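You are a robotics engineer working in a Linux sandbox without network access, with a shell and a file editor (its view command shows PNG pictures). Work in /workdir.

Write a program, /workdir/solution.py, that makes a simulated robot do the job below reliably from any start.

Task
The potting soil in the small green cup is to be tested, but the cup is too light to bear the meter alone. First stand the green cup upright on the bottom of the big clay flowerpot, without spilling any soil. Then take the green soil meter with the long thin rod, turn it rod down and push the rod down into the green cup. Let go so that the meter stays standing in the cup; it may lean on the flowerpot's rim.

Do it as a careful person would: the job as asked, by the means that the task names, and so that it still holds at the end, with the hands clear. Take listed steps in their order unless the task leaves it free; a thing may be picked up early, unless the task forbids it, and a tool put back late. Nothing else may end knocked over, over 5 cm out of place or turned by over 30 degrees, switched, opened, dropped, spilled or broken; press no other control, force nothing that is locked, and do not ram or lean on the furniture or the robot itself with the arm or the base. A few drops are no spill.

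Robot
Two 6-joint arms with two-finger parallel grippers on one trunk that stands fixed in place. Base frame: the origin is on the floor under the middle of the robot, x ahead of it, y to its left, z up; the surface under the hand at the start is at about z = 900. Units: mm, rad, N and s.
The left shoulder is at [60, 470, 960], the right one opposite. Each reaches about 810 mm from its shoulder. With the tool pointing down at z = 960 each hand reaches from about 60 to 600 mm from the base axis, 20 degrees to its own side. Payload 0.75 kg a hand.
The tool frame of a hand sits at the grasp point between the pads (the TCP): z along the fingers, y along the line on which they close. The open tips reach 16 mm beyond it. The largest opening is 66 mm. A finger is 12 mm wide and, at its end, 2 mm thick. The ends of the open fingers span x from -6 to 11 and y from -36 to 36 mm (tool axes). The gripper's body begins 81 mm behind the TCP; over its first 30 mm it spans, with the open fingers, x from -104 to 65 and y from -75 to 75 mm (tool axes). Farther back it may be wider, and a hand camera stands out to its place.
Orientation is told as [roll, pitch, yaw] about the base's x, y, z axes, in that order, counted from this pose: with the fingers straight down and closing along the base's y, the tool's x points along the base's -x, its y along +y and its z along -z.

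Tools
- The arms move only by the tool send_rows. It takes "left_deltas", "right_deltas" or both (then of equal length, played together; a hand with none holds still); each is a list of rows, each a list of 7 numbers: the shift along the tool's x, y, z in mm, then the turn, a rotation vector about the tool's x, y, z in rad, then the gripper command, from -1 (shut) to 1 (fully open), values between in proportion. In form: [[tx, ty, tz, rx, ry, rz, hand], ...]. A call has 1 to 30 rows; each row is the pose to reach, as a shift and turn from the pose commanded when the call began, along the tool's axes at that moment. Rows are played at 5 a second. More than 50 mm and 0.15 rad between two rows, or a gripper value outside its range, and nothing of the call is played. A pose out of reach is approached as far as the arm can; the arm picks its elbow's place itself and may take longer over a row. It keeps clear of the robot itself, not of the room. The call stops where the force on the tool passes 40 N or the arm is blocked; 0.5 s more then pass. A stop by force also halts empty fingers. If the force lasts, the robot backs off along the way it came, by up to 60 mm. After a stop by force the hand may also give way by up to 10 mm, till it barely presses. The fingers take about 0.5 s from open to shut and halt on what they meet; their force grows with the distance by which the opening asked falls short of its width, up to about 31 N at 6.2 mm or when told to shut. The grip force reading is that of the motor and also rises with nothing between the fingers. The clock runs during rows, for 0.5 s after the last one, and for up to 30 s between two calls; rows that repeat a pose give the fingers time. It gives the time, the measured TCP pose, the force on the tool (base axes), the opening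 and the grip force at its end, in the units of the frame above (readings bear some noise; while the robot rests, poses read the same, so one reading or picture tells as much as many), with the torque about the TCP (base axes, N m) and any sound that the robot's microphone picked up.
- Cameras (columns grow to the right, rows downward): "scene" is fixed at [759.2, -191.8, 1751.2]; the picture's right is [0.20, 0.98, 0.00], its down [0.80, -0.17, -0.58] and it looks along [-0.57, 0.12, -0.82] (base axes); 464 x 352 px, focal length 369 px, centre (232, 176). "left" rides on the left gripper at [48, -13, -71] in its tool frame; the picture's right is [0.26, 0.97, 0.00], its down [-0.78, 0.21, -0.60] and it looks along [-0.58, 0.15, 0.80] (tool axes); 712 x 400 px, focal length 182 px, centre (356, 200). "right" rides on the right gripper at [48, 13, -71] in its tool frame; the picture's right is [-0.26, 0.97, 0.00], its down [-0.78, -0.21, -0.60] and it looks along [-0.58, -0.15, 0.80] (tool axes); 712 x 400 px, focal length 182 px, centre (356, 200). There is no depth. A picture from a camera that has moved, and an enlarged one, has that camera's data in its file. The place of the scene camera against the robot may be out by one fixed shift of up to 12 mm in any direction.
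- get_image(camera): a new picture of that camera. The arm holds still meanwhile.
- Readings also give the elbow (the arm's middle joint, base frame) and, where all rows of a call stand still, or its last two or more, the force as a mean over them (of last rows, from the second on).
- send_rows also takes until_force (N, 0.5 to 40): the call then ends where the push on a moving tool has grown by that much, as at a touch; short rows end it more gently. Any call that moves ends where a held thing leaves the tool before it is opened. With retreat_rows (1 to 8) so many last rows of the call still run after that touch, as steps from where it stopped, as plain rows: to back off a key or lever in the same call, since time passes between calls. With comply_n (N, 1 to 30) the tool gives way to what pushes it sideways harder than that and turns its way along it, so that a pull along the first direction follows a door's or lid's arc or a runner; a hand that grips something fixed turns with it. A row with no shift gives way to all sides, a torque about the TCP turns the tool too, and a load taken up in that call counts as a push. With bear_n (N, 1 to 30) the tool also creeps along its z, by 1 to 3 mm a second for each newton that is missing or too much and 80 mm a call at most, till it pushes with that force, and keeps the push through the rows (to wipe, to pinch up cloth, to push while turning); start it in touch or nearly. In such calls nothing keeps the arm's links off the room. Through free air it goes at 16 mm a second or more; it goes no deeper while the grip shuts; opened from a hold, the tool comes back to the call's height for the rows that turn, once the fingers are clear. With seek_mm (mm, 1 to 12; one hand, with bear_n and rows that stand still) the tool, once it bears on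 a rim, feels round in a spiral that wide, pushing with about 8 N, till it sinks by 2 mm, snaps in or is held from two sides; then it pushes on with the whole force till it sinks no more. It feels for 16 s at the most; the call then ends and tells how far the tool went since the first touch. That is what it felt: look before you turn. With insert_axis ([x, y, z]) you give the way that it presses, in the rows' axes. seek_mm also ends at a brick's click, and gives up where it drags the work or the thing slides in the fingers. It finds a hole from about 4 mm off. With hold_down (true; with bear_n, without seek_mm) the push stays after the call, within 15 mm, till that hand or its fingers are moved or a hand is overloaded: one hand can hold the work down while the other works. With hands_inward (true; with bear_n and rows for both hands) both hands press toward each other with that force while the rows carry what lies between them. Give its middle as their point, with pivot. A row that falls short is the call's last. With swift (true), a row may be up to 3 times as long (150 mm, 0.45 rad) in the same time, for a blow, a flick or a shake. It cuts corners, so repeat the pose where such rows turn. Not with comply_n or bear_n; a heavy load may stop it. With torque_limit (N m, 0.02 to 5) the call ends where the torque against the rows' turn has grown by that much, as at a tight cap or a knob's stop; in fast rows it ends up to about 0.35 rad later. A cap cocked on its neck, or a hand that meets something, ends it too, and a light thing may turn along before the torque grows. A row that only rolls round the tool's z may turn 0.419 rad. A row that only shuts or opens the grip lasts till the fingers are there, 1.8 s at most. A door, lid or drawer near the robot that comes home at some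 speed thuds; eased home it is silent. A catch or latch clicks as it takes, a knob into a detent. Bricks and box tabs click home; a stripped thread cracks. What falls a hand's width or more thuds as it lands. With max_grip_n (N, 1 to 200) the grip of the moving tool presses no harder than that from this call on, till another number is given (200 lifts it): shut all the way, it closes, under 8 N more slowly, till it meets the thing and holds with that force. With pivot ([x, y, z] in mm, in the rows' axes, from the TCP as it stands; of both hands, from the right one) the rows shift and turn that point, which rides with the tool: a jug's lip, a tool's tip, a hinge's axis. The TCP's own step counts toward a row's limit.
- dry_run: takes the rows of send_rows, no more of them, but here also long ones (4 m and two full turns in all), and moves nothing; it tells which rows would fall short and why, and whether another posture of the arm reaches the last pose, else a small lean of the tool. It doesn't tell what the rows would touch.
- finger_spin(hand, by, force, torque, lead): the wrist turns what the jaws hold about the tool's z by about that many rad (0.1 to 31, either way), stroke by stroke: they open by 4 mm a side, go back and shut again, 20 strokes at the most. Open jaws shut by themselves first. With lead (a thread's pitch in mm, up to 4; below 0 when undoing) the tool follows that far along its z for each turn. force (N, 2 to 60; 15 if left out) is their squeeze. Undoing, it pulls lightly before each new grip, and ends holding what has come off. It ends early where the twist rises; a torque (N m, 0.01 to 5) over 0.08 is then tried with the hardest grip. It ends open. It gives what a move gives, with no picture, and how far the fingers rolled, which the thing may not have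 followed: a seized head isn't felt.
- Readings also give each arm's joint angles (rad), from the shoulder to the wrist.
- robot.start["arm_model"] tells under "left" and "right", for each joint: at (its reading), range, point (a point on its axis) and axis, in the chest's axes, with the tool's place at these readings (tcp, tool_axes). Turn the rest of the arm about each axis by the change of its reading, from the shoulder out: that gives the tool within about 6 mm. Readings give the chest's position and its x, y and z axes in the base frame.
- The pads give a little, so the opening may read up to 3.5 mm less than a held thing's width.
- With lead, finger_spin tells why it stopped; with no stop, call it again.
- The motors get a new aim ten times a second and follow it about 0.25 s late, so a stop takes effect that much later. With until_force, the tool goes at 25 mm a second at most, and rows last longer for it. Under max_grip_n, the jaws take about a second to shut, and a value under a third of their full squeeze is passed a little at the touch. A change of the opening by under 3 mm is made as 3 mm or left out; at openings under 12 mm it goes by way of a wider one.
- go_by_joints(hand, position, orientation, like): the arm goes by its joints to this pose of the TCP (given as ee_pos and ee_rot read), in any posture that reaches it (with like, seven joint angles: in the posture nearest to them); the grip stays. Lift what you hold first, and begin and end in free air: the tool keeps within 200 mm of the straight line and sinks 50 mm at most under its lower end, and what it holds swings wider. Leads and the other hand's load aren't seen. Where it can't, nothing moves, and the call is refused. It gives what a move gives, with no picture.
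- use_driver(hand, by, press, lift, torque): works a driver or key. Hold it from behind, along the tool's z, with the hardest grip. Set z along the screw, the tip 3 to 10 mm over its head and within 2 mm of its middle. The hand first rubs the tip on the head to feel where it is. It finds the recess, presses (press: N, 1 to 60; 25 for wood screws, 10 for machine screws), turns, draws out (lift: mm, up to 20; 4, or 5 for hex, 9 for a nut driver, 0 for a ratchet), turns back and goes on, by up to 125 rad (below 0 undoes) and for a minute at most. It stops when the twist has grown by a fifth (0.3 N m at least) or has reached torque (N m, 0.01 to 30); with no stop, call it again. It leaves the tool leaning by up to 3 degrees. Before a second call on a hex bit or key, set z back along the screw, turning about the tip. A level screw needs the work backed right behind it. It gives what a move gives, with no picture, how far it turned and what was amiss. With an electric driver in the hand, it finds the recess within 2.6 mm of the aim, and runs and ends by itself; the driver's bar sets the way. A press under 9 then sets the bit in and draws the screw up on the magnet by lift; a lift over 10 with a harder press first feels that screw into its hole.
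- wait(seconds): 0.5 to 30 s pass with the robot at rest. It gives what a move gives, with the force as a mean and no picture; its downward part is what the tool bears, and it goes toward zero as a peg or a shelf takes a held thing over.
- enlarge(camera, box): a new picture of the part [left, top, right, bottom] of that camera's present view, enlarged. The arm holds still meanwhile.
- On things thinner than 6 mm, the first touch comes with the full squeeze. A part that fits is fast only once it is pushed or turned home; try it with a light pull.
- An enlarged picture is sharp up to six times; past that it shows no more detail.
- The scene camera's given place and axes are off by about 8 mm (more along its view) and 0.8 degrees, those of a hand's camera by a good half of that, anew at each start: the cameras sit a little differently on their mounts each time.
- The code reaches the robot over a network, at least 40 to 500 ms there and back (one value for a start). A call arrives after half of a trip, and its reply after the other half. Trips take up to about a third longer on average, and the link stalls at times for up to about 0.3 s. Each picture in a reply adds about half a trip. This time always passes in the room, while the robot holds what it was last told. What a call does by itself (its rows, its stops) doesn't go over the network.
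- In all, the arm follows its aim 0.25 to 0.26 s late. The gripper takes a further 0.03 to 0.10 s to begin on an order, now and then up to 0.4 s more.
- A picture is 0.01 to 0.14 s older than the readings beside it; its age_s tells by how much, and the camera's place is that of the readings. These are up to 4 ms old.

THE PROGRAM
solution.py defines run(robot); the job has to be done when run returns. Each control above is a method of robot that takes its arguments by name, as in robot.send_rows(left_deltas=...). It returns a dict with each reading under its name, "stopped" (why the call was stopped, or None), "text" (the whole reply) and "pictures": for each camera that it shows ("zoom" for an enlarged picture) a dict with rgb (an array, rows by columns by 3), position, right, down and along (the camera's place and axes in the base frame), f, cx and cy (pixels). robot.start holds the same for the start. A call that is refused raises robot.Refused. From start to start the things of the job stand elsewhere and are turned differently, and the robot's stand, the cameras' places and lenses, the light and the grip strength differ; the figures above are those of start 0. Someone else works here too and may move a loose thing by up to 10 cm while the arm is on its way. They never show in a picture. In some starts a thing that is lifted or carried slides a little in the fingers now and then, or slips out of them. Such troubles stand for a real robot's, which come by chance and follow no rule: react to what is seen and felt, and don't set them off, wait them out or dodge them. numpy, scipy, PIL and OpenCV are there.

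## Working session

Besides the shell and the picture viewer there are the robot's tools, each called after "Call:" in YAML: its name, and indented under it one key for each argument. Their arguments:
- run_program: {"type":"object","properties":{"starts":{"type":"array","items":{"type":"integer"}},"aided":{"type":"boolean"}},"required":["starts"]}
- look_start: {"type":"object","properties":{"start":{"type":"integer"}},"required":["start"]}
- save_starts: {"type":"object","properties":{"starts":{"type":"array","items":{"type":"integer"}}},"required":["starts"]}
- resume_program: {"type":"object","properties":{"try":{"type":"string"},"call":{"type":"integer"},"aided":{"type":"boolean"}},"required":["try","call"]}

Start 0 reads:
time: 0.0
left_ee_pos: [358.4, 330.1, 1091.0]
left_ee_rot: [0.005, 0.009, -0.002]
left_contact_force: [0.3, 0.2, 0.1]
left_ft_torque: [0.01, 0.03, -0.04]
left_grip_width: 66.0
left_grasp_force: 0.1
left_joint angles: [0.438, -0.087, 0.0, 1.569, 0.0, 1.67, 0.436]
left_elbow: [90.1, 455.9, 1263.9]
right_ee_pos: [300.6, -469.8, 1157.9]
right_ee_rot: [0.002, 0.007, -0.004]
right_contact_force: [0.2, 0.1, 0.4]
right_ft_torque: [0.02, -0.01, -0.01]
right_grip_width: 66.0
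right_grasp_force: 0.0
right_joint angles: [0.0, -0.335, 0.0, 1.585, 0.002, 1.901, 0.002]
right_elbow: [17.9, -469.8, 1262.7]
chest position: [-0.1, -0.0, 960.1]
chest axes: [[1.0, 0.0, 0.0], [0.0, 1.0, 0.0], [0.0, 0.0, 1.0]]
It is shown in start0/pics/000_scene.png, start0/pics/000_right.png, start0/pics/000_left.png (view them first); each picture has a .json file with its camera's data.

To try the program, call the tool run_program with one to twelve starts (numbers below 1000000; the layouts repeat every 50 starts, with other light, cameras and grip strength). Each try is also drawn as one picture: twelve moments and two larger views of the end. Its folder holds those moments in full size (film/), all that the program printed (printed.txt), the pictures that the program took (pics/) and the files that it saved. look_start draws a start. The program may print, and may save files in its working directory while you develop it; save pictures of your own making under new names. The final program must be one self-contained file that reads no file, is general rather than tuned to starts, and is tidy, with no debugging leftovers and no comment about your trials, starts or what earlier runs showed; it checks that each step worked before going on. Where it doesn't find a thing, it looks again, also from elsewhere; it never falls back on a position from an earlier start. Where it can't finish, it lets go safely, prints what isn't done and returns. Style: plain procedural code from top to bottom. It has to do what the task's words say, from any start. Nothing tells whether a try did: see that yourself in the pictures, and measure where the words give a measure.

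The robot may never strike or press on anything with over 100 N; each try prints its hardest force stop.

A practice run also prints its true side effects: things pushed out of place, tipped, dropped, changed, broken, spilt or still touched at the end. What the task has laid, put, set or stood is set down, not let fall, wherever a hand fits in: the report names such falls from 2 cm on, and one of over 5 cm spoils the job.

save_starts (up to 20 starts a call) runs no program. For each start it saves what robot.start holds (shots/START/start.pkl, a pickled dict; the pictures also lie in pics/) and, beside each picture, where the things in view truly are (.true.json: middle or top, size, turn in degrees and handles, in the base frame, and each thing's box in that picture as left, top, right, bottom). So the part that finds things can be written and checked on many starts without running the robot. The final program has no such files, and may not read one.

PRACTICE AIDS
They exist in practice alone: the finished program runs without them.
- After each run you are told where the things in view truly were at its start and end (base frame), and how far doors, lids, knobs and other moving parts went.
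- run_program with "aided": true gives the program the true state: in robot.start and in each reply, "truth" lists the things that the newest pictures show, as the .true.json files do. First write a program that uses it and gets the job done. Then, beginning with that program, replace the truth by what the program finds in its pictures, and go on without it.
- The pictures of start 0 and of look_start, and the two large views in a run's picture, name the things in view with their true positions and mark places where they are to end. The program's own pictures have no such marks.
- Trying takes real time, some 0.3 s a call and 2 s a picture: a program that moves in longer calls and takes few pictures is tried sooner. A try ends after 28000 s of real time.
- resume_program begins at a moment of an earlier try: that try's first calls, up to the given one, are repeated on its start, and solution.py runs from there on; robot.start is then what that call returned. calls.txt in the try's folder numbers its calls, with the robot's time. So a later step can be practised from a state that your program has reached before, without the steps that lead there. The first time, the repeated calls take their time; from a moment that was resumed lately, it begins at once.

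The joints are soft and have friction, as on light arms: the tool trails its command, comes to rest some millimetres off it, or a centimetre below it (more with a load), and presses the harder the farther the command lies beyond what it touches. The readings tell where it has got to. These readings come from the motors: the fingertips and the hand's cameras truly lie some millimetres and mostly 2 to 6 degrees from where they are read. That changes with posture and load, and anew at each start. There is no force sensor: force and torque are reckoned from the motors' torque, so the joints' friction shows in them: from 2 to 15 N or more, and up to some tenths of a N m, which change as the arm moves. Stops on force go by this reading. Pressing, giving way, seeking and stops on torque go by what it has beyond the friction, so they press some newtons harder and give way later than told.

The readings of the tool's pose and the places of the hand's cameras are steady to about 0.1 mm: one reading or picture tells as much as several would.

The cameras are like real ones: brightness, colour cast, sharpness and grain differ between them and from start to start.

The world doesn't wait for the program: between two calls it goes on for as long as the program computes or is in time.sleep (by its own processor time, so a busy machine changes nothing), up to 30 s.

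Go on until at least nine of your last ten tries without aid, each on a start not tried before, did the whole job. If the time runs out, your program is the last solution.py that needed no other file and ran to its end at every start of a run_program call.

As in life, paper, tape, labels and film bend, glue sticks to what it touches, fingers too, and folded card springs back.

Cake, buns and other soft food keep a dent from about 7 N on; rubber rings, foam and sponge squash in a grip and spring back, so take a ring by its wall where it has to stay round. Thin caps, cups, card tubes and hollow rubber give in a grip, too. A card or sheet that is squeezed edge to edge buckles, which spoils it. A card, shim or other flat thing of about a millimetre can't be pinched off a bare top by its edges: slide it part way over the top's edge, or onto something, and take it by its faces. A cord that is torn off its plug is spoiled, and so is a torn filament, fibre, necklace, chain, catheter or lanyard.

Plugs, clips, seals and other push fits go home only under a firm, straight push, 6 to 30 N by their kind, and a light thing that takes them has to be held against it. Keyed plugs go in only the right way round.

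```bash
cd /workdir; ls -laR . | head -50; for f in start0/pics/*.json; do echo $f; cat $f; echo; done; nproc; free -g; python3 -c "import cv2, scipy, numpy, sys; print(cv2.__version__, scipy.__version__, numpy.__version__, sys.version)"
```

```text
.:
total 16
drwxr-xr-x  4 agent agent 4096 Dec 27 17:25 .
drwxr-xr-x 22 root  root  4096 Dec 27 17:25 ..
drwxr-xr-x  2 agent agent 4096 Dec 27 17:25 pics
drwxr-xr-x  3 agent agent 4096 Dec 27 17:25 start0

./pics:
total 8
drwxr-xr-x 2 agent agent 4096 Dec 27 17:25 .
drwxr-xr-x 4 agent agent 4096 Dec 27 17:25 ..

./start0:
total 12
drwxr-xr-x 3 agent agent 4096 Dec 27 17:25 .
drwxr-xr-x 4 agent agent 4096 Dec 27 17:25 ..
drwxr-xr-x 2 agent agent 4096 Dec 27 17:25 pics

./start0/pics:
total 1072
drwxr-xr-x 2 agent agent   4096 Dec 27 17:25 .
drwxr-xr-x 3 agent agent   4096 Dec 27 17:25 ..
-rw-r--r-- 1 agent agent    196 Jan  1  1970 000_left.json
-rw-r--r-- 1 agent agent 454798 Jan  1  1970 000_left.png
-rw-r--r-- 1 agent agent    197 Jan  1  1970 000_right.json
-rw-r--r-- 1 agent agent 361334 Jan  1  1970 000_right.png
-rw-r--r-- 1 agent agent    195 Jan  1  1970 000_scene.json
-rw-r--r-- 1 agent agent 252537 Jan  1  1970 000_scene.png
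start0/pics/000_left.json
{"position": [311.2, 317.0, 1162.7], "right": [-0.2555, 0.9668, 0.0073], "down": [0.7816, 0.2021, 0.5902], "along": [0.5691, 0.1565, -0.8073], "f": 182.3, "cx": 356.0, "cy": 200.0, "age_s": 0.097}
start0/pics/000_right.json
{"position": [254.4, -457.3, 1229.2], "right": [0.2577, 0.9662, 0.0001], "down": [0.7807, -0.2082, 0.5893], "along": [0.5693, -0.1517, -0.808], "f": 182.3, "cx": 356.0, "cy": 200.0, "age_s": 0.106}
start0/pics/000_scene.json
{"position": [759.2, -191.8, 1751.2], "right": [0.205, 0.9788, 0.0], "down": [0.7984, -0.1672, -0.5784], "along": [-0.5661, 0.1186, -0.8158], "f": 368.8, "cx": 232.0, "cy": 176.0, "age_s": 0.102}
2
               total        used        free      shared  buff/cache   available
Mem:               3           0           3           0           0           3
Swap:              0           0           0
4.12.0 1.16.1 2.3.5 3.13.15 (main, Aug  5 2026, 12:25:43) [GCC 15.3.0]
```

View /workdir/start0/pics/000_scene.png

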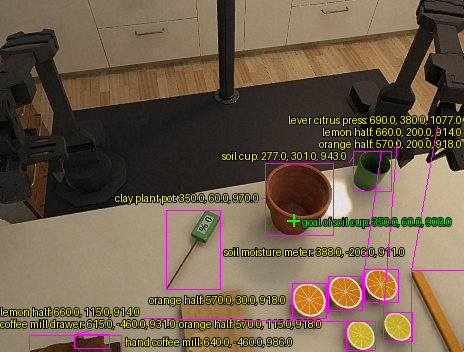

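View /workdir/start0/pics/000_left.png

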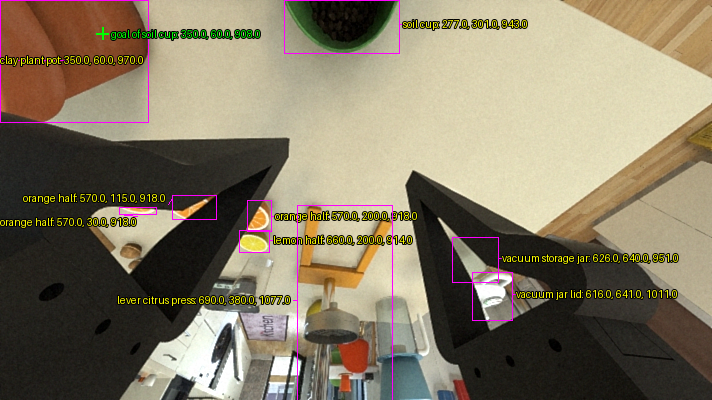

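View /workdir/start0/pics/000_right.png

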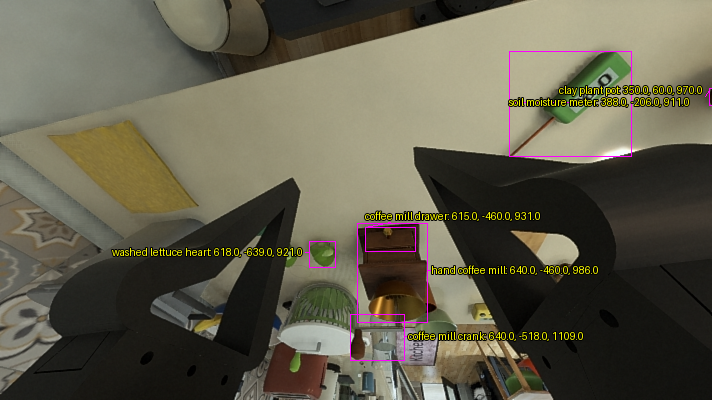

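Call:
save_starts:
  starts: [0,1,2,3,4,5,6,7,8,9,10,11,12,13,14,15,16,17,18,19]

```text
shots/0: start.pkl, pics/000_scene.true.json, pics/000_right.true.json, pics/000_left.true.json
shots/1: start.pkl, pics/000_scene.true.json, pics/000_right.true.json, pics/000_left.true.json
shots/2: start.pkl, pics/000_scene.true.json, pics/000_right.true.json, pics/000_left.true.json
shots/3: start.pkl, pics/000_scene.true.json, pics/000_right.true.json, pics/000_left.true.json
shots/4: start.pkl, pics/000_scene.true.json, pics/000_right.true.json, pics/000_left.true.json
shots/5: start.pkl, pics/000_scene.true.json, pics/000_right.true.json, pics/000_left.true.json
shots/6: start.pkl, pics/000_scene.true.json, pics/000_right.true.json, pics/000_left.true.json
shots/7: start.pkl, pics/000_scene.true.json, pics/000_right.true.json, pics/000_left.true.json
shots/8: start.pkl, pics/000_scene.true.json, pics/000_right.true.json, pics/000_left.true.json
shots/9: start.pkl, pics/000_scene.true.json, pics/000_right.true.json, pics/000_left.true.json
shots/10: start.pkl, pics/000_scene.true.json, pics/000_right.true.json, pics/000_left.true.json
shots/11: start.pkl, pics/000_scene.true.json, pics/000_right.true.json, pics/000_left.true.json
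shots/12: start.pkl, pics/000_scene.true.json, pics/000_right.true.json, pics/000_left.true.json
shots/13: start.pkl, pics/000_scene.true.json, pics/000_right.true.json, pics/000_left.true.json
shots/14: start.pkl, pics/000_scene.true.json, pics/000_right.true.json, pics/000_left.true.json
shots/15: start.pkl, pics/000_scene.true.json, pics/000_right.true.json, pics/000_left.true.json
shots/16: start.pkl, pics/000_scene.true.json, pics/000_right.true.json, pics/000_left.true.json
shots/17: start.pkl, pics/000_scene.true.json, pics/000_right.true.json, pics/000_left.true.json
shots/18: start.pkl, pics/000_scene.true.json, pics/000_right.true.json, pics/000_left.true.json
shots/19: start.pkl, pics/000_scene.true.json, pics/000_right.true.json, pics/000_left.true.json
```

```bash
cd /workdir; ls -R shots/0; cat shots/0/pics/000_scene.true.json; echo; python3 -c "
import pickle
d=pickle.load(open('shots/0/start.pkl','rb'))
for k,v in d.items():
    if k=='pictures':
        for c,p in v.items(): print(c,{a:(b if a!='rgb' else b.shape) for a,b in p.items()})
    else: print(k,repr(v))
"
```

```text
shots/0:
pics
start.pkl

shots/0/pics:
000_left.json
000_left.png
000_left.true.json
000_right.json
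000_right.png
000_right.true.json
000_scene.json
000_scene.png
000_scene.true.json
{"time_s": 0.0, "things": [{"name": "soil cup", "centre": [277.0, 301.0, 943.0], "size": [80.0, 76.0, 85.0], "yaw": 93.0, "tilt": 0, "foot_top_z": [900.0, 985.0], "box": [353, 151, 391, 191]}, {"name": "clay pot", "top": [350.0, 60.0, 908.0], "size": [65.0, 65.0], "yaw": -90.0}, {"name": "soil moisture meter", "centre": [388.0, -206.0, 911.0], "size": [220.0, 44.0, 22.0], "yaw": -39.0, "tilt": 0, "foot_top_z": [900.0, 922.0], "box": [166, 210, 220, 289]}, {"name": "clay plant pot", "centre": [350.0, 60.0, 970.0], "size": [155.0, 155.0, 140.0], "yaw": -90.0, "tilt": 0, "foot_top_z": [900.0, 1040.0], "box": [265, 163, 333, 235]}, {"name": "orange half", "centre": [570.0, 200.0, 918.0], "size": [74.0, 74.0, 37.0], "yaw": -90.0, "tilt": 0, "foot_top_z": [900.0, 937.0], "box": [364, 269, 398, 302]}, {"name": "orange half", "centre": [570.0, 115.0, 918.0], "size": [74.0, 74.0, 37.0], "yaw": -90.0, "tilt": 0, "foot_top_z": [900.0, 937.0], "box": [328, 276, 362, 310]}, {"name": "coffee mill crank", "centre": [640.0, -518.0, 1109.0], "handles": [[640.0, -535.0, 1119.0]], "moves": "turns", "axis": [0.0, 0.0, -1.0], "pivot": [640.0, -460.0, 1071.0], "now": -0.0, "shut_open": [0.0, 360.0]}, {"name": "lemon half", "centre": [660.0, 200.0, 914.0], "size": [58.0, 58.0, 29.0], "yaw": -90.0, "tilt": 0, "foot_top_z": [900.0, 929.0], "box": [383, 312, 412, 341]}, {"name": "coffee mill drawer", "centre": [615.0, -460.0, 931.0], "handles": [[551.0, -460.0, 937.0]], "moves": "slides", "axis": [-1.0, 0.0, 0.0], "now": 0.0, "shut_open": [0.0, 75.0], "box": [74, 334, 109, 348]}, {"name": "lever citrus press", "centre": [690.0, 380.0, 1077.0], "size": [170.0, 280.0, 355.0], "yaw": -90.0, "tilt": 0, "foot_top_z": [900.0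, 1255.0], "box": [411, 270, 464, 352]}, {"name": "hand coffee mill", "centre": [640.0, -460.0, 986.0], "size": [150.0, 150.0, 172.0], "yaw": -90.0, "tilt": 0, "foot_top_z": [900.0, 1072.0], "box": [29, 335, 121, 352]}, {"name": "orange half", "centre": [570.0, 30.0, 918.0], "size": [74.0, 74.0, 37.0], "yaw": -90.0, "tilt": 0, "foot_top_z": [900.0, 937.0], "box": [292, 283, 326, 318]}, {"name": "lemon half", "centre": [660.0, 115.0, 914.0], "size": [58.0, 58.0, 29.0], "yaw": -90.0, "tilt": 0, "foot_top_z": [900.0, 929.0], "box": [346, 321, 375, 350]}, {"name": "vacuum jar lid", "centre": [616.0, 641.0, 1011.0], "handles": [[534.0, 640.0, 1009.0]], "moves": "turns", "axis": [0.0, 1.0, 0.0], "pivot": [688.0, 640.0, 1007.0], "now": 0.0, "shut_open": [0.0, 100.0]}, {"name": "washed lettuce heart", "centre": [618.0, -639.0, 921.0], "size": [70.0, 67.0, 45.0], "yaw": -90.0, "tilt": 6, "foot_top_z": [894.0, 948.0]}, {"name": "vacuum storage jar", "centre": [626.0, 640.0, 951.0], "size": [120.0, 132.0, 102.0], "yaw": -90.0, "tilt": 0, "foot_top_z": [900.0, 1002.0]}]}
stopped None
text 'time: 0.0\nleft_ee_pos: [358.4, 330.1, 1091.0]\nleft_ee_rot: [0.005, 0.009, -0.002]\nleft_contact_force: [0.3, 0.2, 0.1]\nleft_ft_torque: [0.01, 0.03, -0.04]\nleft_grip_width: 66.0\nleft_grasp_force: 0.1\nleft_joint angles: [0.438, -0.087, 0.0, 1.569, 0.0, 1.67, 0.436]\nleft_elbow: [90.1, 455.9, 1263.9]\nright_ee_pos: [300.6, -469.8, 1157.9]\nright_ee_rot: [0.002, 0.007, -0.004]\nright_contact_force: [0.2, 0.1, 0.4]\nright_ft_torque: [0.02, -0.01, -0.01]\nright_grip_width: 66.0\nright_grasp_force: 0.0\nright_joint angles: [0.0, -0.335, 0.0, 1.585, 0.002, 1.901, 0.002]\nright_elbow: [17.9, -469.8, 1262.7]\nchest position: [-0.1, -0.0, 960.1]\nchest axes: [[1.0, 0.0, 0.0], [0.0, 1.0, 0.0], [0.0, 0.0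, 1.0]]'
time 0.0
left_ee_pos [358.4, 330.1, 1091.0]
left_ee_rot [0.005, 0.009, -0.002]
left_contact_force [0.3, 0.2, 0.1]
left_ft_torque [0.01, 0.03, -0.04]
left_grip_width 66.0
left_grasp_force 0.1
left_joint angles [0.438, -0.087, 0.0, 1.569, 0.0, 1.67, 0.436]
left_elbow [90.1, 455.9, 1263.9]
right_ee_pos [300.6, -469.8, 1157.9]
right_ee_rot [0.002, 0.007, -0.004]
right_contact_force [0.2, 0.1, 0.4]
right_ft_torque [0.02, -0.01, -0.01]
right_grip_width 66.0
right_grasp_force 0.0
right_joint angles [0.0, -0.335, 0.0, 1.585, 0.002, 1.901, 0.002]
right_elbow [17.9, -469.8, 1262.7]
chest position [-0.1, -0.0, 960.1]
chest axes [[1.0, 0.0, 0.0], [0.0, 1.0, 0.0], [0.0, 0.0, 1.0]]
scene {'position': array([ 759.2, -191.8, 1751.2]), 'right': array([0.205 , 0.9788, 0.    ]), 'down': array([ 0.7984, -0.1672, -0.5784]), 'along': array([-0.5661,  0.1186, -0.8158]), 'f': 368.8, 'cx': 232.0, 'cy': 176.0, 'age_s': 0.102, 'rgb': (352, 464, 3)}
right {'position': array([ 254.4, -457.3, 1229.2]), 'right': array([2.577e-01, 9.662e-01, 1.000e-04]), 'down': array([ 0.7807, -0.2082,  0.5893]), 'along': array([ 0.5693, -0.1517, -0.808 ]), 'f': 182.3, 'cx': 356.0, 'cy': 200.0, 'age_s': 0.106, 'rgb': (400, 712, 3)}
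left {'position': array([ 311.2,  317. , 1162.7]), 'right': array([-0.2555,  0.9668,  0.0073]), 'down': array([0.7816, 0.2021, 0.5902]), 'along': array([ 0.5691,  0.1565, -0.8073]), 'f': 182.3, 'cx': 356.0, 'cy': 200.0, 'age_s': 0.097, 'rgb': (400, 712, 3)}
arm_model {'left': {'at': [0.43895, -0.08796, 0.0, 1.5694, -0.00035, 1.67098, 0.43668], 'range': [[-3.05433, 3.05433], [-1.81514, 1.22173], [0.0, 0.0], [0.03491, 3.10669], [-3.05433, 3.05433], [-1.8326, 2.19911], [-3.05433, 3.05433]], 'point': [[60.0, 470.0, -48.0], [60.0, 470.0, 0.0], [60.0, 470.0, 0.0], [89.9, 456.0, 304.1], [270.2, 371.3, 321.9], [360.3, 329.0, 330.8], [359.3, 329.5, 226.1]], 'axis': [[0.0, 0.0, -1.0], [0.4249, 0.9052, 0.0], [0.0, 0.0, 0.0], [0.4249, 0.9052, 0.0], [-0.9016, 0.4233, -0.0891], [0.4249, 0.9052, 0.0004], [0.0097, -0.005, 0.9999]], 'slides': [False, False, False, False, False, False, False], 'tcp': [358.5, 330.0, 131.1], 'tool_axes': [[-1.0, 0.0013, 0.0089], [0.0014, 1.0, 0.0049], [-0.0089, 0.005, -0.9999]]}, 'right': {'at': [-0.00035, -0.33493, 0.0, 1.58424, 0.00244, 1.90084, 0.00227], 'range': [[-3.05433, 3.05433], [-1.81514, 1.22173], [0.0, 0.0], [0.03491, 3.10669], [-3.05433, 3.05433], [-1.8326, 2.19911], [-3.05433, 3.05433]], 'point': [[60.0, -470.0, -48.1], [60.0, -470.0, 0.0], [60.0, -470.0, 0.0], [17.6, -470.0, 302.9], [207.4, -470.1, 366.1], [302.3, -470.1, 397.7], [301.4, -469.8, 292.9]], 'axis': [[0.0, 0.0, 1.0], [0.0004, 1.0, 0.0], [0.0, 0.0, 0.0], [0.0004, 1.0, 0.0], [0.9488, -0.0003, 0.3159], [-0.0004, 1.0, 0.0023], [-0.0086, 0.0023, -1.0]], 'slides': [False, False, False, False, False, False, False], 'tcp': [300.6, -469.6, 197.9], 'tool_axes': [[-1.0, 0.0027, 0.0078], [0.0027, 1.0, 0.0023], [-0.0078, 0.0023, -1.0]]}}
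```

Call:
save_starts:
  starts: [20,21,22,23,24,25,26,27,28,29,30,31,32,33,34,35,36,37,38,39]

```text
shots/20: start.pkl, pics/000_scene.true.json, pics/000_right.true.json, pics/000_left.true.json
shots/21: start.pkl, pics/000_scene.true.json, pics/000_right.true.json, pics/000_left.true.json
shots/22: start.pkl, pics/000_scene.true.json, pics/000_right.true.json, pics/000_left.true.json
shots/23: start.pkl, pics/000_scene.true.json, pics/000_right.true.json, pics/000_left.true.json
shots/24: start.pkl, pics/000_scene.true.json, pics/000_right.true.json, pics/000_left.true.json
shots/25: start.pkl, pics/000_scene.true.json, pics/000_right.true.json, pics/000_left.true.json
shots/26: start.pkl, pics/000_scene.true.json, pics/000_right.true.json, pics/000_left.true.json
shots/27: start.pkl, pics/000_scene.true.json, pics/000_right.true.json, pics/000_left.true.json
shots/28: start.pkl, pics/000_scene.true.json, pics/000_right.true.json, pics/000_left.true.json
shots/29: start.pkl, pics/000_scene.true.json, pics/000_right.true.json, pics/000_left.true.json
shots/30: start.pkl, pics/000_scene.true.json, pics/000_right.true.json, pics/000_left.true.json
shots/31: start.pkl, pics/000_scene.true.json, pics/000_right.true.json, pics/000_left.true.json
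shots/32: start.pkl, pics/000_scene.true.json, pics/000_right.true.json, pics/000_left.true.json
shots/33: start.pkl, pics/000_scene.true.json, pics/000_right.true.json, pics/000_left.true.json
shots/34: start.pkl, pics/000_scene.true.json, pics/000_right.true.json, pics/000_left.true.json
shots/35: start.pkl, pics/000_scene.true.json, pics/000_right.true.json, pics/000_left.true.json
shots/36: start.pkl, pics/000_scene.true.json, pics/000_right.true.json, pics/000_left.true.json
shots/37: start.pkl, pics/000_scene.true.json, pics/000_right.true.json, pics/000_left.true.json
shots/38: start.pkl, pics/000_scene.true.json, pics/000_right.true.json, pics/000_left.true.json
shots/39: start.pkl, pics/000_scene.true.json, pics/000_right.true.json, pics/000_left.true.json
```

```bash
cd /workdir; mkdir -p dev; cat > dev/summ.py <<'E'
import pickle,json,glob,os,numpy as np
ids=sorted(int(x) for x in os.listdir('shots'))
for s in ids:
    d=pickle.load(open(f'shots/{s}/start.pkl','rb'))
    T={}
    others=[]
    for c in ['scene','left','right']:
        for t in json.load(open(f'shots/{s}/pics/000_{c}.true.json'))['things']:
            if t['name'] in('soil cup','clay plant pot','soil moisture meter','clay pot'): T.setdefault(t['name'],t)
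            else: others.append(t)
    f=lambda n:(T[n].get('centre',T[n].get('top')),T[n]['size'],T[n]['yaw']) if n in T else None
    print(s,'cup',f('soil cup'),'pot',f('clay plant pot'),'met',f('soil moisture meter'))
    p=d['pictures']['scene']
    print('    L',d['left_ee_pos'],d['left_ee_rot'],'R',d['right_ee_pos'],'cam',p['position'],p['f'],p['rgb'].shape,d['pictures']['left']['f'],d['chest position'])
E
python3 dev/summ.py
```

```text
0 cup ([277.0, 301.0, 943.0], [80.0, 76.0, 85.0], 93.0) pot ([350.0, 60.0, 970.0], [155.0, 155.0, 140.0], -90.0) met ([388.0, -206.0, 911.0], [220.0, 44.0, 22.0], -39.0)
    L [358.4, 330.1, 1091.0] [0.005, 0.009, -0.002] R [300.6, -469.8, 1157.9] cam [ 759.2 -191.8 1751.2] 368.8 (352, 464, 3) 182.3 [-0.1, -0.0, 960.1]
1 cup ([349.0, 240.0, 943.0], [80.0, 76.0, 85.0], -39.0) pot ([337.0, 86.0, 970.0], [155.0, 155.0, 140.0], 175.0) met ([376.0, -182.0, 911.0], [220.0, 44.0, 22.0], 62.0)
    L [368.4, 277.8, 1090.2] [0.007, 0.011, -0.002] R [288.4, -29.6, 1088.5] cam [-191.2  381.5 1588.1] 483.6 (352, 464, 3) 182.3 [-0.1, 0.1, 960.2]
2 cup ([393.0, 255.0, 943.0], [80.0, 76.0, 85.0], 77.0) pot ([350.0, 110.0, 970.0], [155.0, 155.0, 140.0], -90.0) met ([321.0, -183.0, 911.0], [220.0, 44.0, 22.0], -31.0)
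    L [289.5, 302.7, 1160.0] [0.005, 0.005, 0.0] R [286.9, -41.0, 1088.4] cam [ 567.2  391.9 1693.8] 372.2 (352, 464, 3) 182.3 [0.0, 0.2, 960.0]
3 cup ([416.0, 331.0, 943.0], [80.0, 76.0, 85.0], 163.0) pot ([350.0, 110.0, 970.0], [155.0, 155.0, 140.0], -90.0) met ([375.0, -110.0, 911.0], [220.0, 44.0, 22.0], 131.0)
    L [289.1, 303.1, 1181.1] [0.005, 0.005, -0.002] R [299.9, -470.2, 1158.7] cam [ 668.5 -455.9 1744.7] 453.8 (352, 464, 3) 182.3 [0.2, -0.1, 960.0]
4 cup ([366.0, 249.0, 943.0], [80.0, 76.0, 85.0], -8.0) pot ([350.0, 10.0, 970.0], [155.0, 155.0, 140.0], -90.0) met ([357.0, -192.0, 911.0], [220.0, 44.0, 22.0], 159.0)
    L [301.6, 186.7, 1091.2] [0.007, 0.005, 0.0] R [284.0, -57.8, 1089.4] cam [ 810.4 -106.8 1636.2] 452.1 (352, 464, 3) 182.3 [-0.0, 0.1, 959.9]
5 cup ([466.0, 198.0, 943.0], [80.0, 76.0, 85.0], -10.0) pot ([400.0, 60.0, 970.0], [155.0, 155.0, 140.0], -90.0) met ([399.0, -200.0, 911.0], [220.0, 44.0, 22.0], 6.0)
    L [313.7, 164.1, 1090.4] [0.007, 0.009, 0.0] R [277.6, -83.1, 1089.9] cam [ 860.3 -205.  1563.9] 433.5 (352, 464, 3) 182.3 [0.1, -0.2, 960.0]
6 cup ([283.0, 172.0, 943.0], [80.0, 76.0, 85.0], -45.0) pot ([405.0, -5.0, 970.0], [155.0, 155.0, 140.0], -78.0) met ([333.0, -227.0, 911.0], [220.0, 44.0, 22.0], 140.0)
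    L [302.9, 184.8, 1128.3] [0.009, 0.007, -0.002] R [279.9, -75.8, 1089.4] cam [ 754.9  -24.8 1668.6] 483.6 (352, 464, 3) 182.3 [-0.0, 0.0, 960.0]
7 cup ([289.0, 226.0, 943.0], [80.0, 76.0, 85.0], -162.0) pot ([412.0, -18.0, 970.0], [155.0, 155.0, 140.0], -176.0) met ([450.0, -287.0, 911.0], [220.0, 44.0, 22.0], -84.0)
    L [335.8, 249.2, 1090.7] [0.007, 0.008, 0.0] R [284.3, -58.6, 1089.0] cam [ 716.2 -465.5 1672.9] 335.0 (352, 464, 3) 182.3 [-0.1, 0.1, 959.9]
8 cup ([415.0, 225.0, 943.0], [80.0, 76.0, 85.0], -161.0) pot ([333.0, 40.0, 970.0], [155.0, 155.0, 140.0], 92.0) met ([366.0, -236.0, 911.0], [220.0, 44.0, 22.0], -102.0)
    L [302.0, 186.4, 1090.4] [0.009, 0.005, 0.0] R [281.9, -68.2, 1089.3] cam [ 870.8  253.3 1513.6] 463.9 (352, 464, 3) 182.3 [0.2, 0.1, 960.1]
9 cup ([423.0, 276.0, 943.0], [80.0, 76.0, 85.0], 33.0) pot ([382.0, 111.0, 970.0], [155.0, 155.0, 140.0], -1.0) met ([360.0, -113.0, 911.0], [220.0, 44.0, 22.0], 75.0)
    L [394.7, 338.7, 1090.7] [0.003, 0.009, 0.0] R [287.6, -36.8, 1088.8] cam [ 925.4   52.2 1543.3] 483.6 (352, 464, 3) 182.3 [-0.1, 0.0, 960.0]
10 cup ([359.0, 211.0, 943.0], [80.0, 76.0, 85.0], -55.0) pot ([400.0, 60.0, 970.0], [155.0, 155.0, 140.0], -90.0) met ([386.0, -169.0, 911.0], [220.0, 44.0, 22.0], -3.0)
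    L [319.9, 269.7, 1090.8] [0.007, 0.009, -0.002] R [286.1, -45.8, 1088.9] cam [ 979.2  198.3 1931. ] 483.6 (352, 464, 3) 182.3 [0.1, 0.0, 960.0]
11 cup ([332.0, 236.0, 943.0], [80.0, 76.0, 85.0], -138.0) pot ([344.0, -23.0, 970.0], [155.0, 155.0, 140.0], -90.0) met ([399.0, -333.0, 911.0], [220.0, 44.0, 22.0], -66.0)
    L [308.4, 174.4, 1091.2] [0.009, 0.005, -0.002] R [283.6, -59.7, 1089.0] cam [ 759.3  137.3 1754.7] 449.8 (352, 464, 3) 182.3 [-0.2, 0.1, 960.0]
12 cup ([350.0, 339.0, 943.0], [80.0, 76.0, 85.0], -165.0) pot ([301.0, 35.0, 970.0], [155.0, 155.0, 140.0], 72.0) met ([319.0, -175.0, 911.0], [220.0, 44.0, 22.0], -11.0)
    L [369.2, 359.1, 1091.7] [0.003, 0.005, 0.0] R [300.4, -470.4, 1158.2] cam [ 733.1  -32.6 1788.1] 341.0 (352, 464, 3) 182.3 [0.1, 0.1, 960.1]
13 cup ([404.0, 327.0, 943.0], [80.0, 76.0, 85.0], 59.0) pot ([325.0, 145.0, 970.0], [155.0, 155.0, 140.0], -171.0) met ([342.0, -64.0, 911.0], [220.0, 44.0, 22.0], -47.0)
    L [228.7, 350.9, 1202.8] [0.005, 0.005, -0.002] R [300.7, -469.9, 1157.9] cam [ 819.2  193.5 1707.4] 377.8 (352, 464, 3) 182.3 [-0.1, -0.0, 960.2]
14 cup ([436.0, 194.0, 943.0], [80.0, 76.0, 85.0], 97.0) pot ([350.0, 10.0, 970.0], [155.0, 155.0, 140.0], -90.0) met ([356.0, -216.0, 911.0], [220.0, 44.0, 22.0], -166.0)
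    L [305.2, 179.9, 1126.6] [0.009, 0.009, -0.002] R [273.4, -97.6, 1089.9] cam [ 733.8 -485.8 1483.3] 408.1 (352, 464, 3) 182.3 [-0.1, -0.1, 960.1]
15 cup ([317.0, 216.0, 943.0], [80.0, 76.0, 85.0], 107.0) pot ([460.0, -30.0, 970.0], [155.0, 155.0, 140.0], -25.0) met ([412.0, -271.0, 911.0], [220.0, 44.0, 22.0], -105.0)
    L [311.4, 168.5, 1090.4] [0.007, 0.009, -0.002] R [279.3, -78.4, 1089.4] cam [ 868.  -253.9 1620.4] 417.2 (352, 464, 3) 182.3 [0.3, 0.1, 960.0]
16 cup ([461.0, 270.0, 943.0], [80.0, 76.0, 85.0], 138.0) pot ([382.0, 74.0, 970.0], [155.0, 155.0, 140.0], 53.0) met ([342.0, -215.0, 911.0], [220.0, 44.0, 22.0], -86.0)
    L [347.1, 234.0, 1091.0] [0.005, 0.007, 0.0] R [289.2, -26.1, 1088.3] cam [ 965.2  -24.5 1512. ] 444.2 (352, 464, 3) 182.3 [0.0, -0.1, 960.0]
17 cup ([290.0, 161.0, 943.0], [80.0, 76.0, 85.0], 174.0) pot ([350.0, 10.0, 970.0], [155.0, 155.0, 140.0], -90.0) met ([316.0, -225.0, 911.0], [220.0, 44.0, 22.0], -172.0)
    L [306.3, 178.5, 1090.5] [0.009, 0.007, -0.002] R [282.1, -64.8, 1088.8] cam [ 970.5   67.9 1900.3] 483.6 (352, 464, 3) 182.3 [-0.0, 0.1, 959.9]
18 cup ([309.0, 246.0, 943.0], [80.0, 76.0, 85.0], -162.0) pot ([350.0, 60.0, 970.0], [155.0, 155.0, 140.0], -90.0) met ([347.0, -97.0, 911.0], [220.0, 44.0, 22.0], -15.0)
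    L [327.8, 260.2, 1090.9] [0.005, 0.009, 0.0] R [288.3, -33.3, 1089.4] cam [ 872.8  -33.2 1493. ] 457.1 (352, 464, 3) 182.3 [-0.2, 0.0, 959.9]
19 cup ([318.0, 343.0, 943.0], [80.0, 76.0, 85.0], -127.0) pot ([336.0, 161.0, 970.0], [155.0, 155.0, 140.0], -42.0) met ([341.0, -92.0, 911.0], [220.0, 44.0, 22.0], -114.0)
    L [345.2, 483.7, 1124.3] [-0.002, 0.008, 0.002] R [300.4, -470.1, 1158.3] cam [ 827.7 -120.3 1775.6] 328.3 (352, 464, 3) 182.3 [-0.0, 0.2, 960.0]
20 cup ([311.0, 206.0, 943.0], [80.0, 76.0, 85.0], -106.0) pot ([336.0, 34.0, 970.0], [155.0, 155.0, 140.0], -3.0) met ([374.0, -217.0, 911.0], [220.0, 44.0, 22.0], 10.0)
    L [359.7, 282.6, 1090.9] [0.005, 0.009, -0.002] R [279.4, -78.4, 1089.3] cam [ 862.7  186.  1572. ] 483.6 (352, 464, 3) 182.3 [0.2, -0.1, 960.1]
21 cup ([321.0, 366.0, 943.0], [80.0, 76.0, 85.0], 176.0) pot ([333.0, 126.0, 970.0], [155.0, 155.0, 140.0], 179.0) met ([324.0, -108.0, 911.0], [220.0, 44.0, 22.0], -85.0)
    L [312.6, 345.4, 1091.8] [0.002, 0.005, 0.0] R [300.6, -469.7, 1158.4] cam [ 542.7  664.  2043.5] 483.6 (352, 464, 3) 182.3 [-0.2, -0.0, 960.0]
22 cup ([420.0, 370.0, 943.0], [80.0, 76.0, 85.0], -28.0) pot ([478.0, 204.0, 970.0], [155.0, 155.0, 140.0], 100.0) met ([365.0, -162.0, 911.0], [220.0, 44.0, 22.0], -48.0)
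    L [350.6, 428.7, 1160.3] [0.002, 0.009, -0.002] R [300.5, -469.9, 1158.4] cam [ 820.1  257.7 1739.2] 377.0 (352, 464, 3) 182.3 [-0.0, 0.0, 959.9]
23 cup ([336.0, 355.0, 943.0], [80.0, 76.0, 85.0], 159.0) pot ([398.0, 127.0, 970.0], [155.0, 155.0, 140.0], -179.0) met ([426.0, -117.0, 911.0], [220.0, 44.0, 22.0], -144.0)
    L [282.3, 309.2, 1170.3] [0.007, 0.007, 0.0] R [300.6, -470.2, 1158.3] cam [ 794.5  201.8 1768.9] 393.1 (352, 464, 3) 182.3 [0.1, -0.0, 960.1]
24 cup ([299.0, 220.0, 943.0], [80.0, 76.0, 85.0], -98.0) pot ([327.0, 42.0, 970.0], [155.0, 155.0, 140.0], -144.0) met ([343.0, -193.0, 911.0], [220.0, 44.0, 22.0], 73.0)
    L [282.9, 213.1, 1154.5] [0.007, 0.007, 0.0] R [281.1, -71.5, 1089.4] cam [ -46.4  451.3 1642.2] 483.6 (352, 464, 3) 182.3 [-0.0, -0.0, 959.9]
25 cup ([308.0, 253.0, 943.0], [80.0, 76.0, 85.0], 5.0) pot ([373.0, -8.0, 970.0], [155.0, 155.0, 140.0], -25.0) met ([409.0, -229.0, 911.0], [220.0, 44.0, 22.0], 168.0)
    L [257.9, 133.3, 1127.7] [0.009, 0.005, -0.002] R [286.1, -48.5, 1089.5] cam [ 846.7  240.6 1618.4] 475.4 (352, 464, 3) 182.3 [0.1, -0.1, 959.9]
26 cup ([392.0, 398.0, 943.0], [80.0, 76.0, 85.0], -173.0) pot ([400.0, 110.0, 970.0], [155.0, 155.0, 140.0], -90.0) met ([377.0, -141.0, 911.0], [220.0, 44.0, 22.0], -175.0)
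    L [319.3, 435.0, 1139.5] [0.002, 0.007, 0.0] R [300.7, -470.0, 1158.1] cam [1012.9  190.2 1613.2] 369.7 (352, 464, 3) 182.3 [-0.1, -0.1, 960.0]
27 cup ([398.0, 199.0, 943.0], [80.0, 76.0, 85.0], 135.0) pot ([352.0, 16.0, 970.0], [155.0, 155.0, 140.0], 85.0) met ([444.0, -204.0, 911.0], [220.0, 44.0, 22.0], 142.0)
    L [311.6, 169.9, 1090.9] [0.008, 0.005, -0.002] R [279.3, -77.7, 1089.5] cam [ 788.2 -399.4 1608.1] 369.7 (352, 464, 3) 182.3 [-0.0, -0.0, 959.9]
28 cup ([283.0, 297.0, 943.0], [80.0, 76.0, 85.0], 172.0) pot ([343.0, 77.0, 970.0], [155.0, 155.0, 140.0], -33.0) met ([381.0, -142.0, 911.0], [220.0, 44.0, 22.0], -168.0)
    L [325.2, 312.0, 1119.0] [0.005, 0.007, -0.001] R [289.4, -23.1, 1088.6] cam [ 697.3 -295.2 1631.5] 364.3 (352, 464, 3) 182.3 [0.0, 0.0, 960.0]
29 cup ([291.0, 345.0, 943.0], [80.0, 76.0, 85.0], -112.0) pot ([415.0, 154.0, 970.0], [155.0, 155.0, 140.0], 110.0) met ([410.0, -104.0, 911.0], [220.0, 44.0, 22.0], 130.0)
    L [285.4, 351.9, 1195.8] [0.002, 0.005, -0.002] R [300.9, -469.7, 1158.3] cam [ 852.8 -162.1 1718.9] 360.8 (352, 464, 3) 182.3 [-0.0, -0.0, 960.0]
30 cup ([360.0, 198.0, 943.0], [80.0, 76.0, 85.0], 99.0) pot ([337.0, 8.0, 970.0], [155.0, 155.0, 140.0], -87.0) met ([419.0, -216.0, 911.0], [220.0, 44.0, 22.0], -65.0)
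    L [308.5, 175.6, 1090.1] [0.011, 0.007, 0.0] R [283.4, -62.4, 1088.7] cam [ 807.2 -308.2 1621.4] 379.1 (352, 464, 3) 182.3 [-0.1, -0.1, 960.0]
31 cup ([280.0, 305.0, 943.0], [80.0, 76.0, 85.0], 176.0) pot ([347.0, -10.0, 970.0], [155.0, 155.0, 140.0], -52.0) met ([332.0, -241.0, 911.0], [220.0, 44.0, 22.0], -134.0)
    L [335.5, 250.7, 1090.9] [0.007, 0.007, 0.0] R [300.5, -470.2, 1157.7] cam [ 345.  -541.2 1765.8] 353.6 (352, 464, 3) 182.3 [0.0, 0.0, 959.9]
32 cup ([411.0, 301.0, 943.0], [80.0, 76.0, 85.0], 149.0) pot ([386.0, 109.0, 970.0], [155.0, 155.0, 140.0], 70.0) met ([449.0, -45.0, 911.0], [220.0, 44.0, 22.0], -8.0)
    L [376.4, 370.9, 1091.3] [0.004, 0.007, 0.0] R [300.6, -470.4, 1158.2] cam [1186.2 -170.1 1943.2] 483.6 (352, 464, 3) 182.3 [0.2, 0.0, 960.0]
33 cup ([388.0, 214.0, 943.0], [80.0, 76.0, 85.0], -146.0) pot ([350.0, 60.0, 970.0], [155.0, 155.0, 140.0], -90.0) met ([371.0, -190.0, 911.0], [220.0, 44.0, 22.0], -155.0)
    L [287.2, 208.2, 1123.3] [0.009, 0.007, 0.0] R [287.0, -44.5, 1088.4] cam [1009.7 -142.8 1932.6] 483.6 (352, 464, 3) 182.3 [-0.0, -0.0, 960.0]
34 cup ([455.0, 261.0, 943.0], [80.0, 76.0, 85.0], -157.0) pot ([350.0, 60.0, 970.0], [155.0, 155.0, 140.0], -90.0) met ([318.0, -217.0, 911.0], [220.0, 44.0, 22.0], -96.0)
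    L [341.8, 242.3, 1090.7] [0.007, 0.007, 0.0] R [286.2, -46.8, 1088.3] cam [ 832.1   91.6 1645.4] 481.3 (352, 464, 3) 182.3 [0.0, 0.0, 960.1]
35 cup ([428.0, 345.0, 943.0], [80.0, 76.0, 85.0], 30.0) pot ([400.0, 110.0, 970.0], [155.0, 155.0, 140.0], -90.0) met ([496.0, -92.0, 911.0], [220.0, 44.0, 22.0], 81.0)
    L [302.4, 337.6, 1145.4] [0.003, 0.006, 0.0] R [300.6, -469.8, 1158.8] cam [1054.1   38.2 1585.4] 372.7 (352, 464, 3) 182.3 [-0.1, 0.1, 960.1]
36 cup ([338.0, 280.0, 943.0], [80.0, 76.0, 85.0], -43.0) pot ([314.0, 101.0, 970.0], [155.0, 155.0, 140.0], 133.0) met ([344.0, -149.0, 911.0], [220.0, 44.0, 22.0], -137.0)
    L [272.3, 318.4, 1178.3] [0.007, 0.007, 0.0] R [300.6, -469.8, 1158.0] cam [1043.1  317.2 1886.9] 483.6 (352, 464, 3) 182.3 [0.1, -0.1, 959.9]
37 cup ([346.0, 260.0, 943.0], [80.0, 76.0, 85.0], -17.0) pot ([350.0, 60.0, 970.0], [155.0, 155.0, 140.0], -90.0) met ([356.0, -241.0, 911.0], [220.0, 44.0, 22.0], -132.0)
    L [298.8, 190.6, 1142.4] [0.007, 0.009, 0.0] R [300.2, -470.3, 1157.9] cam [ 774.5  -39.  1737.3] 373.2 (352, 464, 3) 182.3 [0.1, -0.1, 960.1]
38 cup ([368.0, 236.0, 943.0], [80.0, 76.0, 85.0], 150.0) pot ([376.0, -27.0, 970.0], [155.0, 155.0, 140.0], -51.0) met ([366.0, -221.0, 911.0], [220.0, 44.0, 22.0], -176.0)
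    L [300.7, 187.5, 1090.8] [0.009, 0.007, -0.002] R [274.5, -93.4, 1090.5] cam [ 656.3  398.8 1651.6] 432.3 (352, 464, 3) 182.3 [-0.1, 0.1, 960.0]
39 cup ([321.0, 214.0, 943.0], [80.0, 76.0, 85.0], -69.0) pot ([424.0, 16.0, 970.0], [155.0, 155.0, 140.0], -84.0) met ([346.0, -201.0, 911.0], [220.0, 44.0, 22.0], -80.0)
    L [301.2, 187.4, 1128.9] [0.007, 0.005, -0.002] R [288.2, -35.2, 1089.1] cam [-113.2  255.2 1681.3] 483.6 (352, 464, 3) 182.3 [-0.1, -0.0, 960.0]
```

```bash
cd /workdir; cat > dev/mont.py <<'E'
import pickle,sys,cv2,numpy as np
cam=sys.argv[1]; ids=[int(x) for x in sys.argv[3:]]
ims=[]
for s in ids:
    d=pickle.load(open(f'shots/{s}/start.pkl','rb'))
    im=d['pictures'][cam]['rgb'][:,:,::-1].copy()
    cv2.putText(im,str(s),(5,20),0,0.7,(0,255,255),2)
    ims.append(im)
n=4 if cam=='scene' else 3
while len(ims)%n: ims.append(ims[0]*0)
cv2.imwrite(sys.argv[2],np.vstack([np.hstack(ims[i:i+n]) for i in range(0,len(ims),n)]))
E
python3 dev/mont.py scene dev/m1.png $(seq 0 15); python3 dev/mont.py scene dev/m2.png $(seq 16 27);python3 dev/mont.py scene dev/m3.png $(seq 28 39); python3 dev/mont.py left dev/m4.png $(seq 1 12); python3 dev/mont.py right dev/m5.png $(seq 1 12)
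```

```text
(no output)
```

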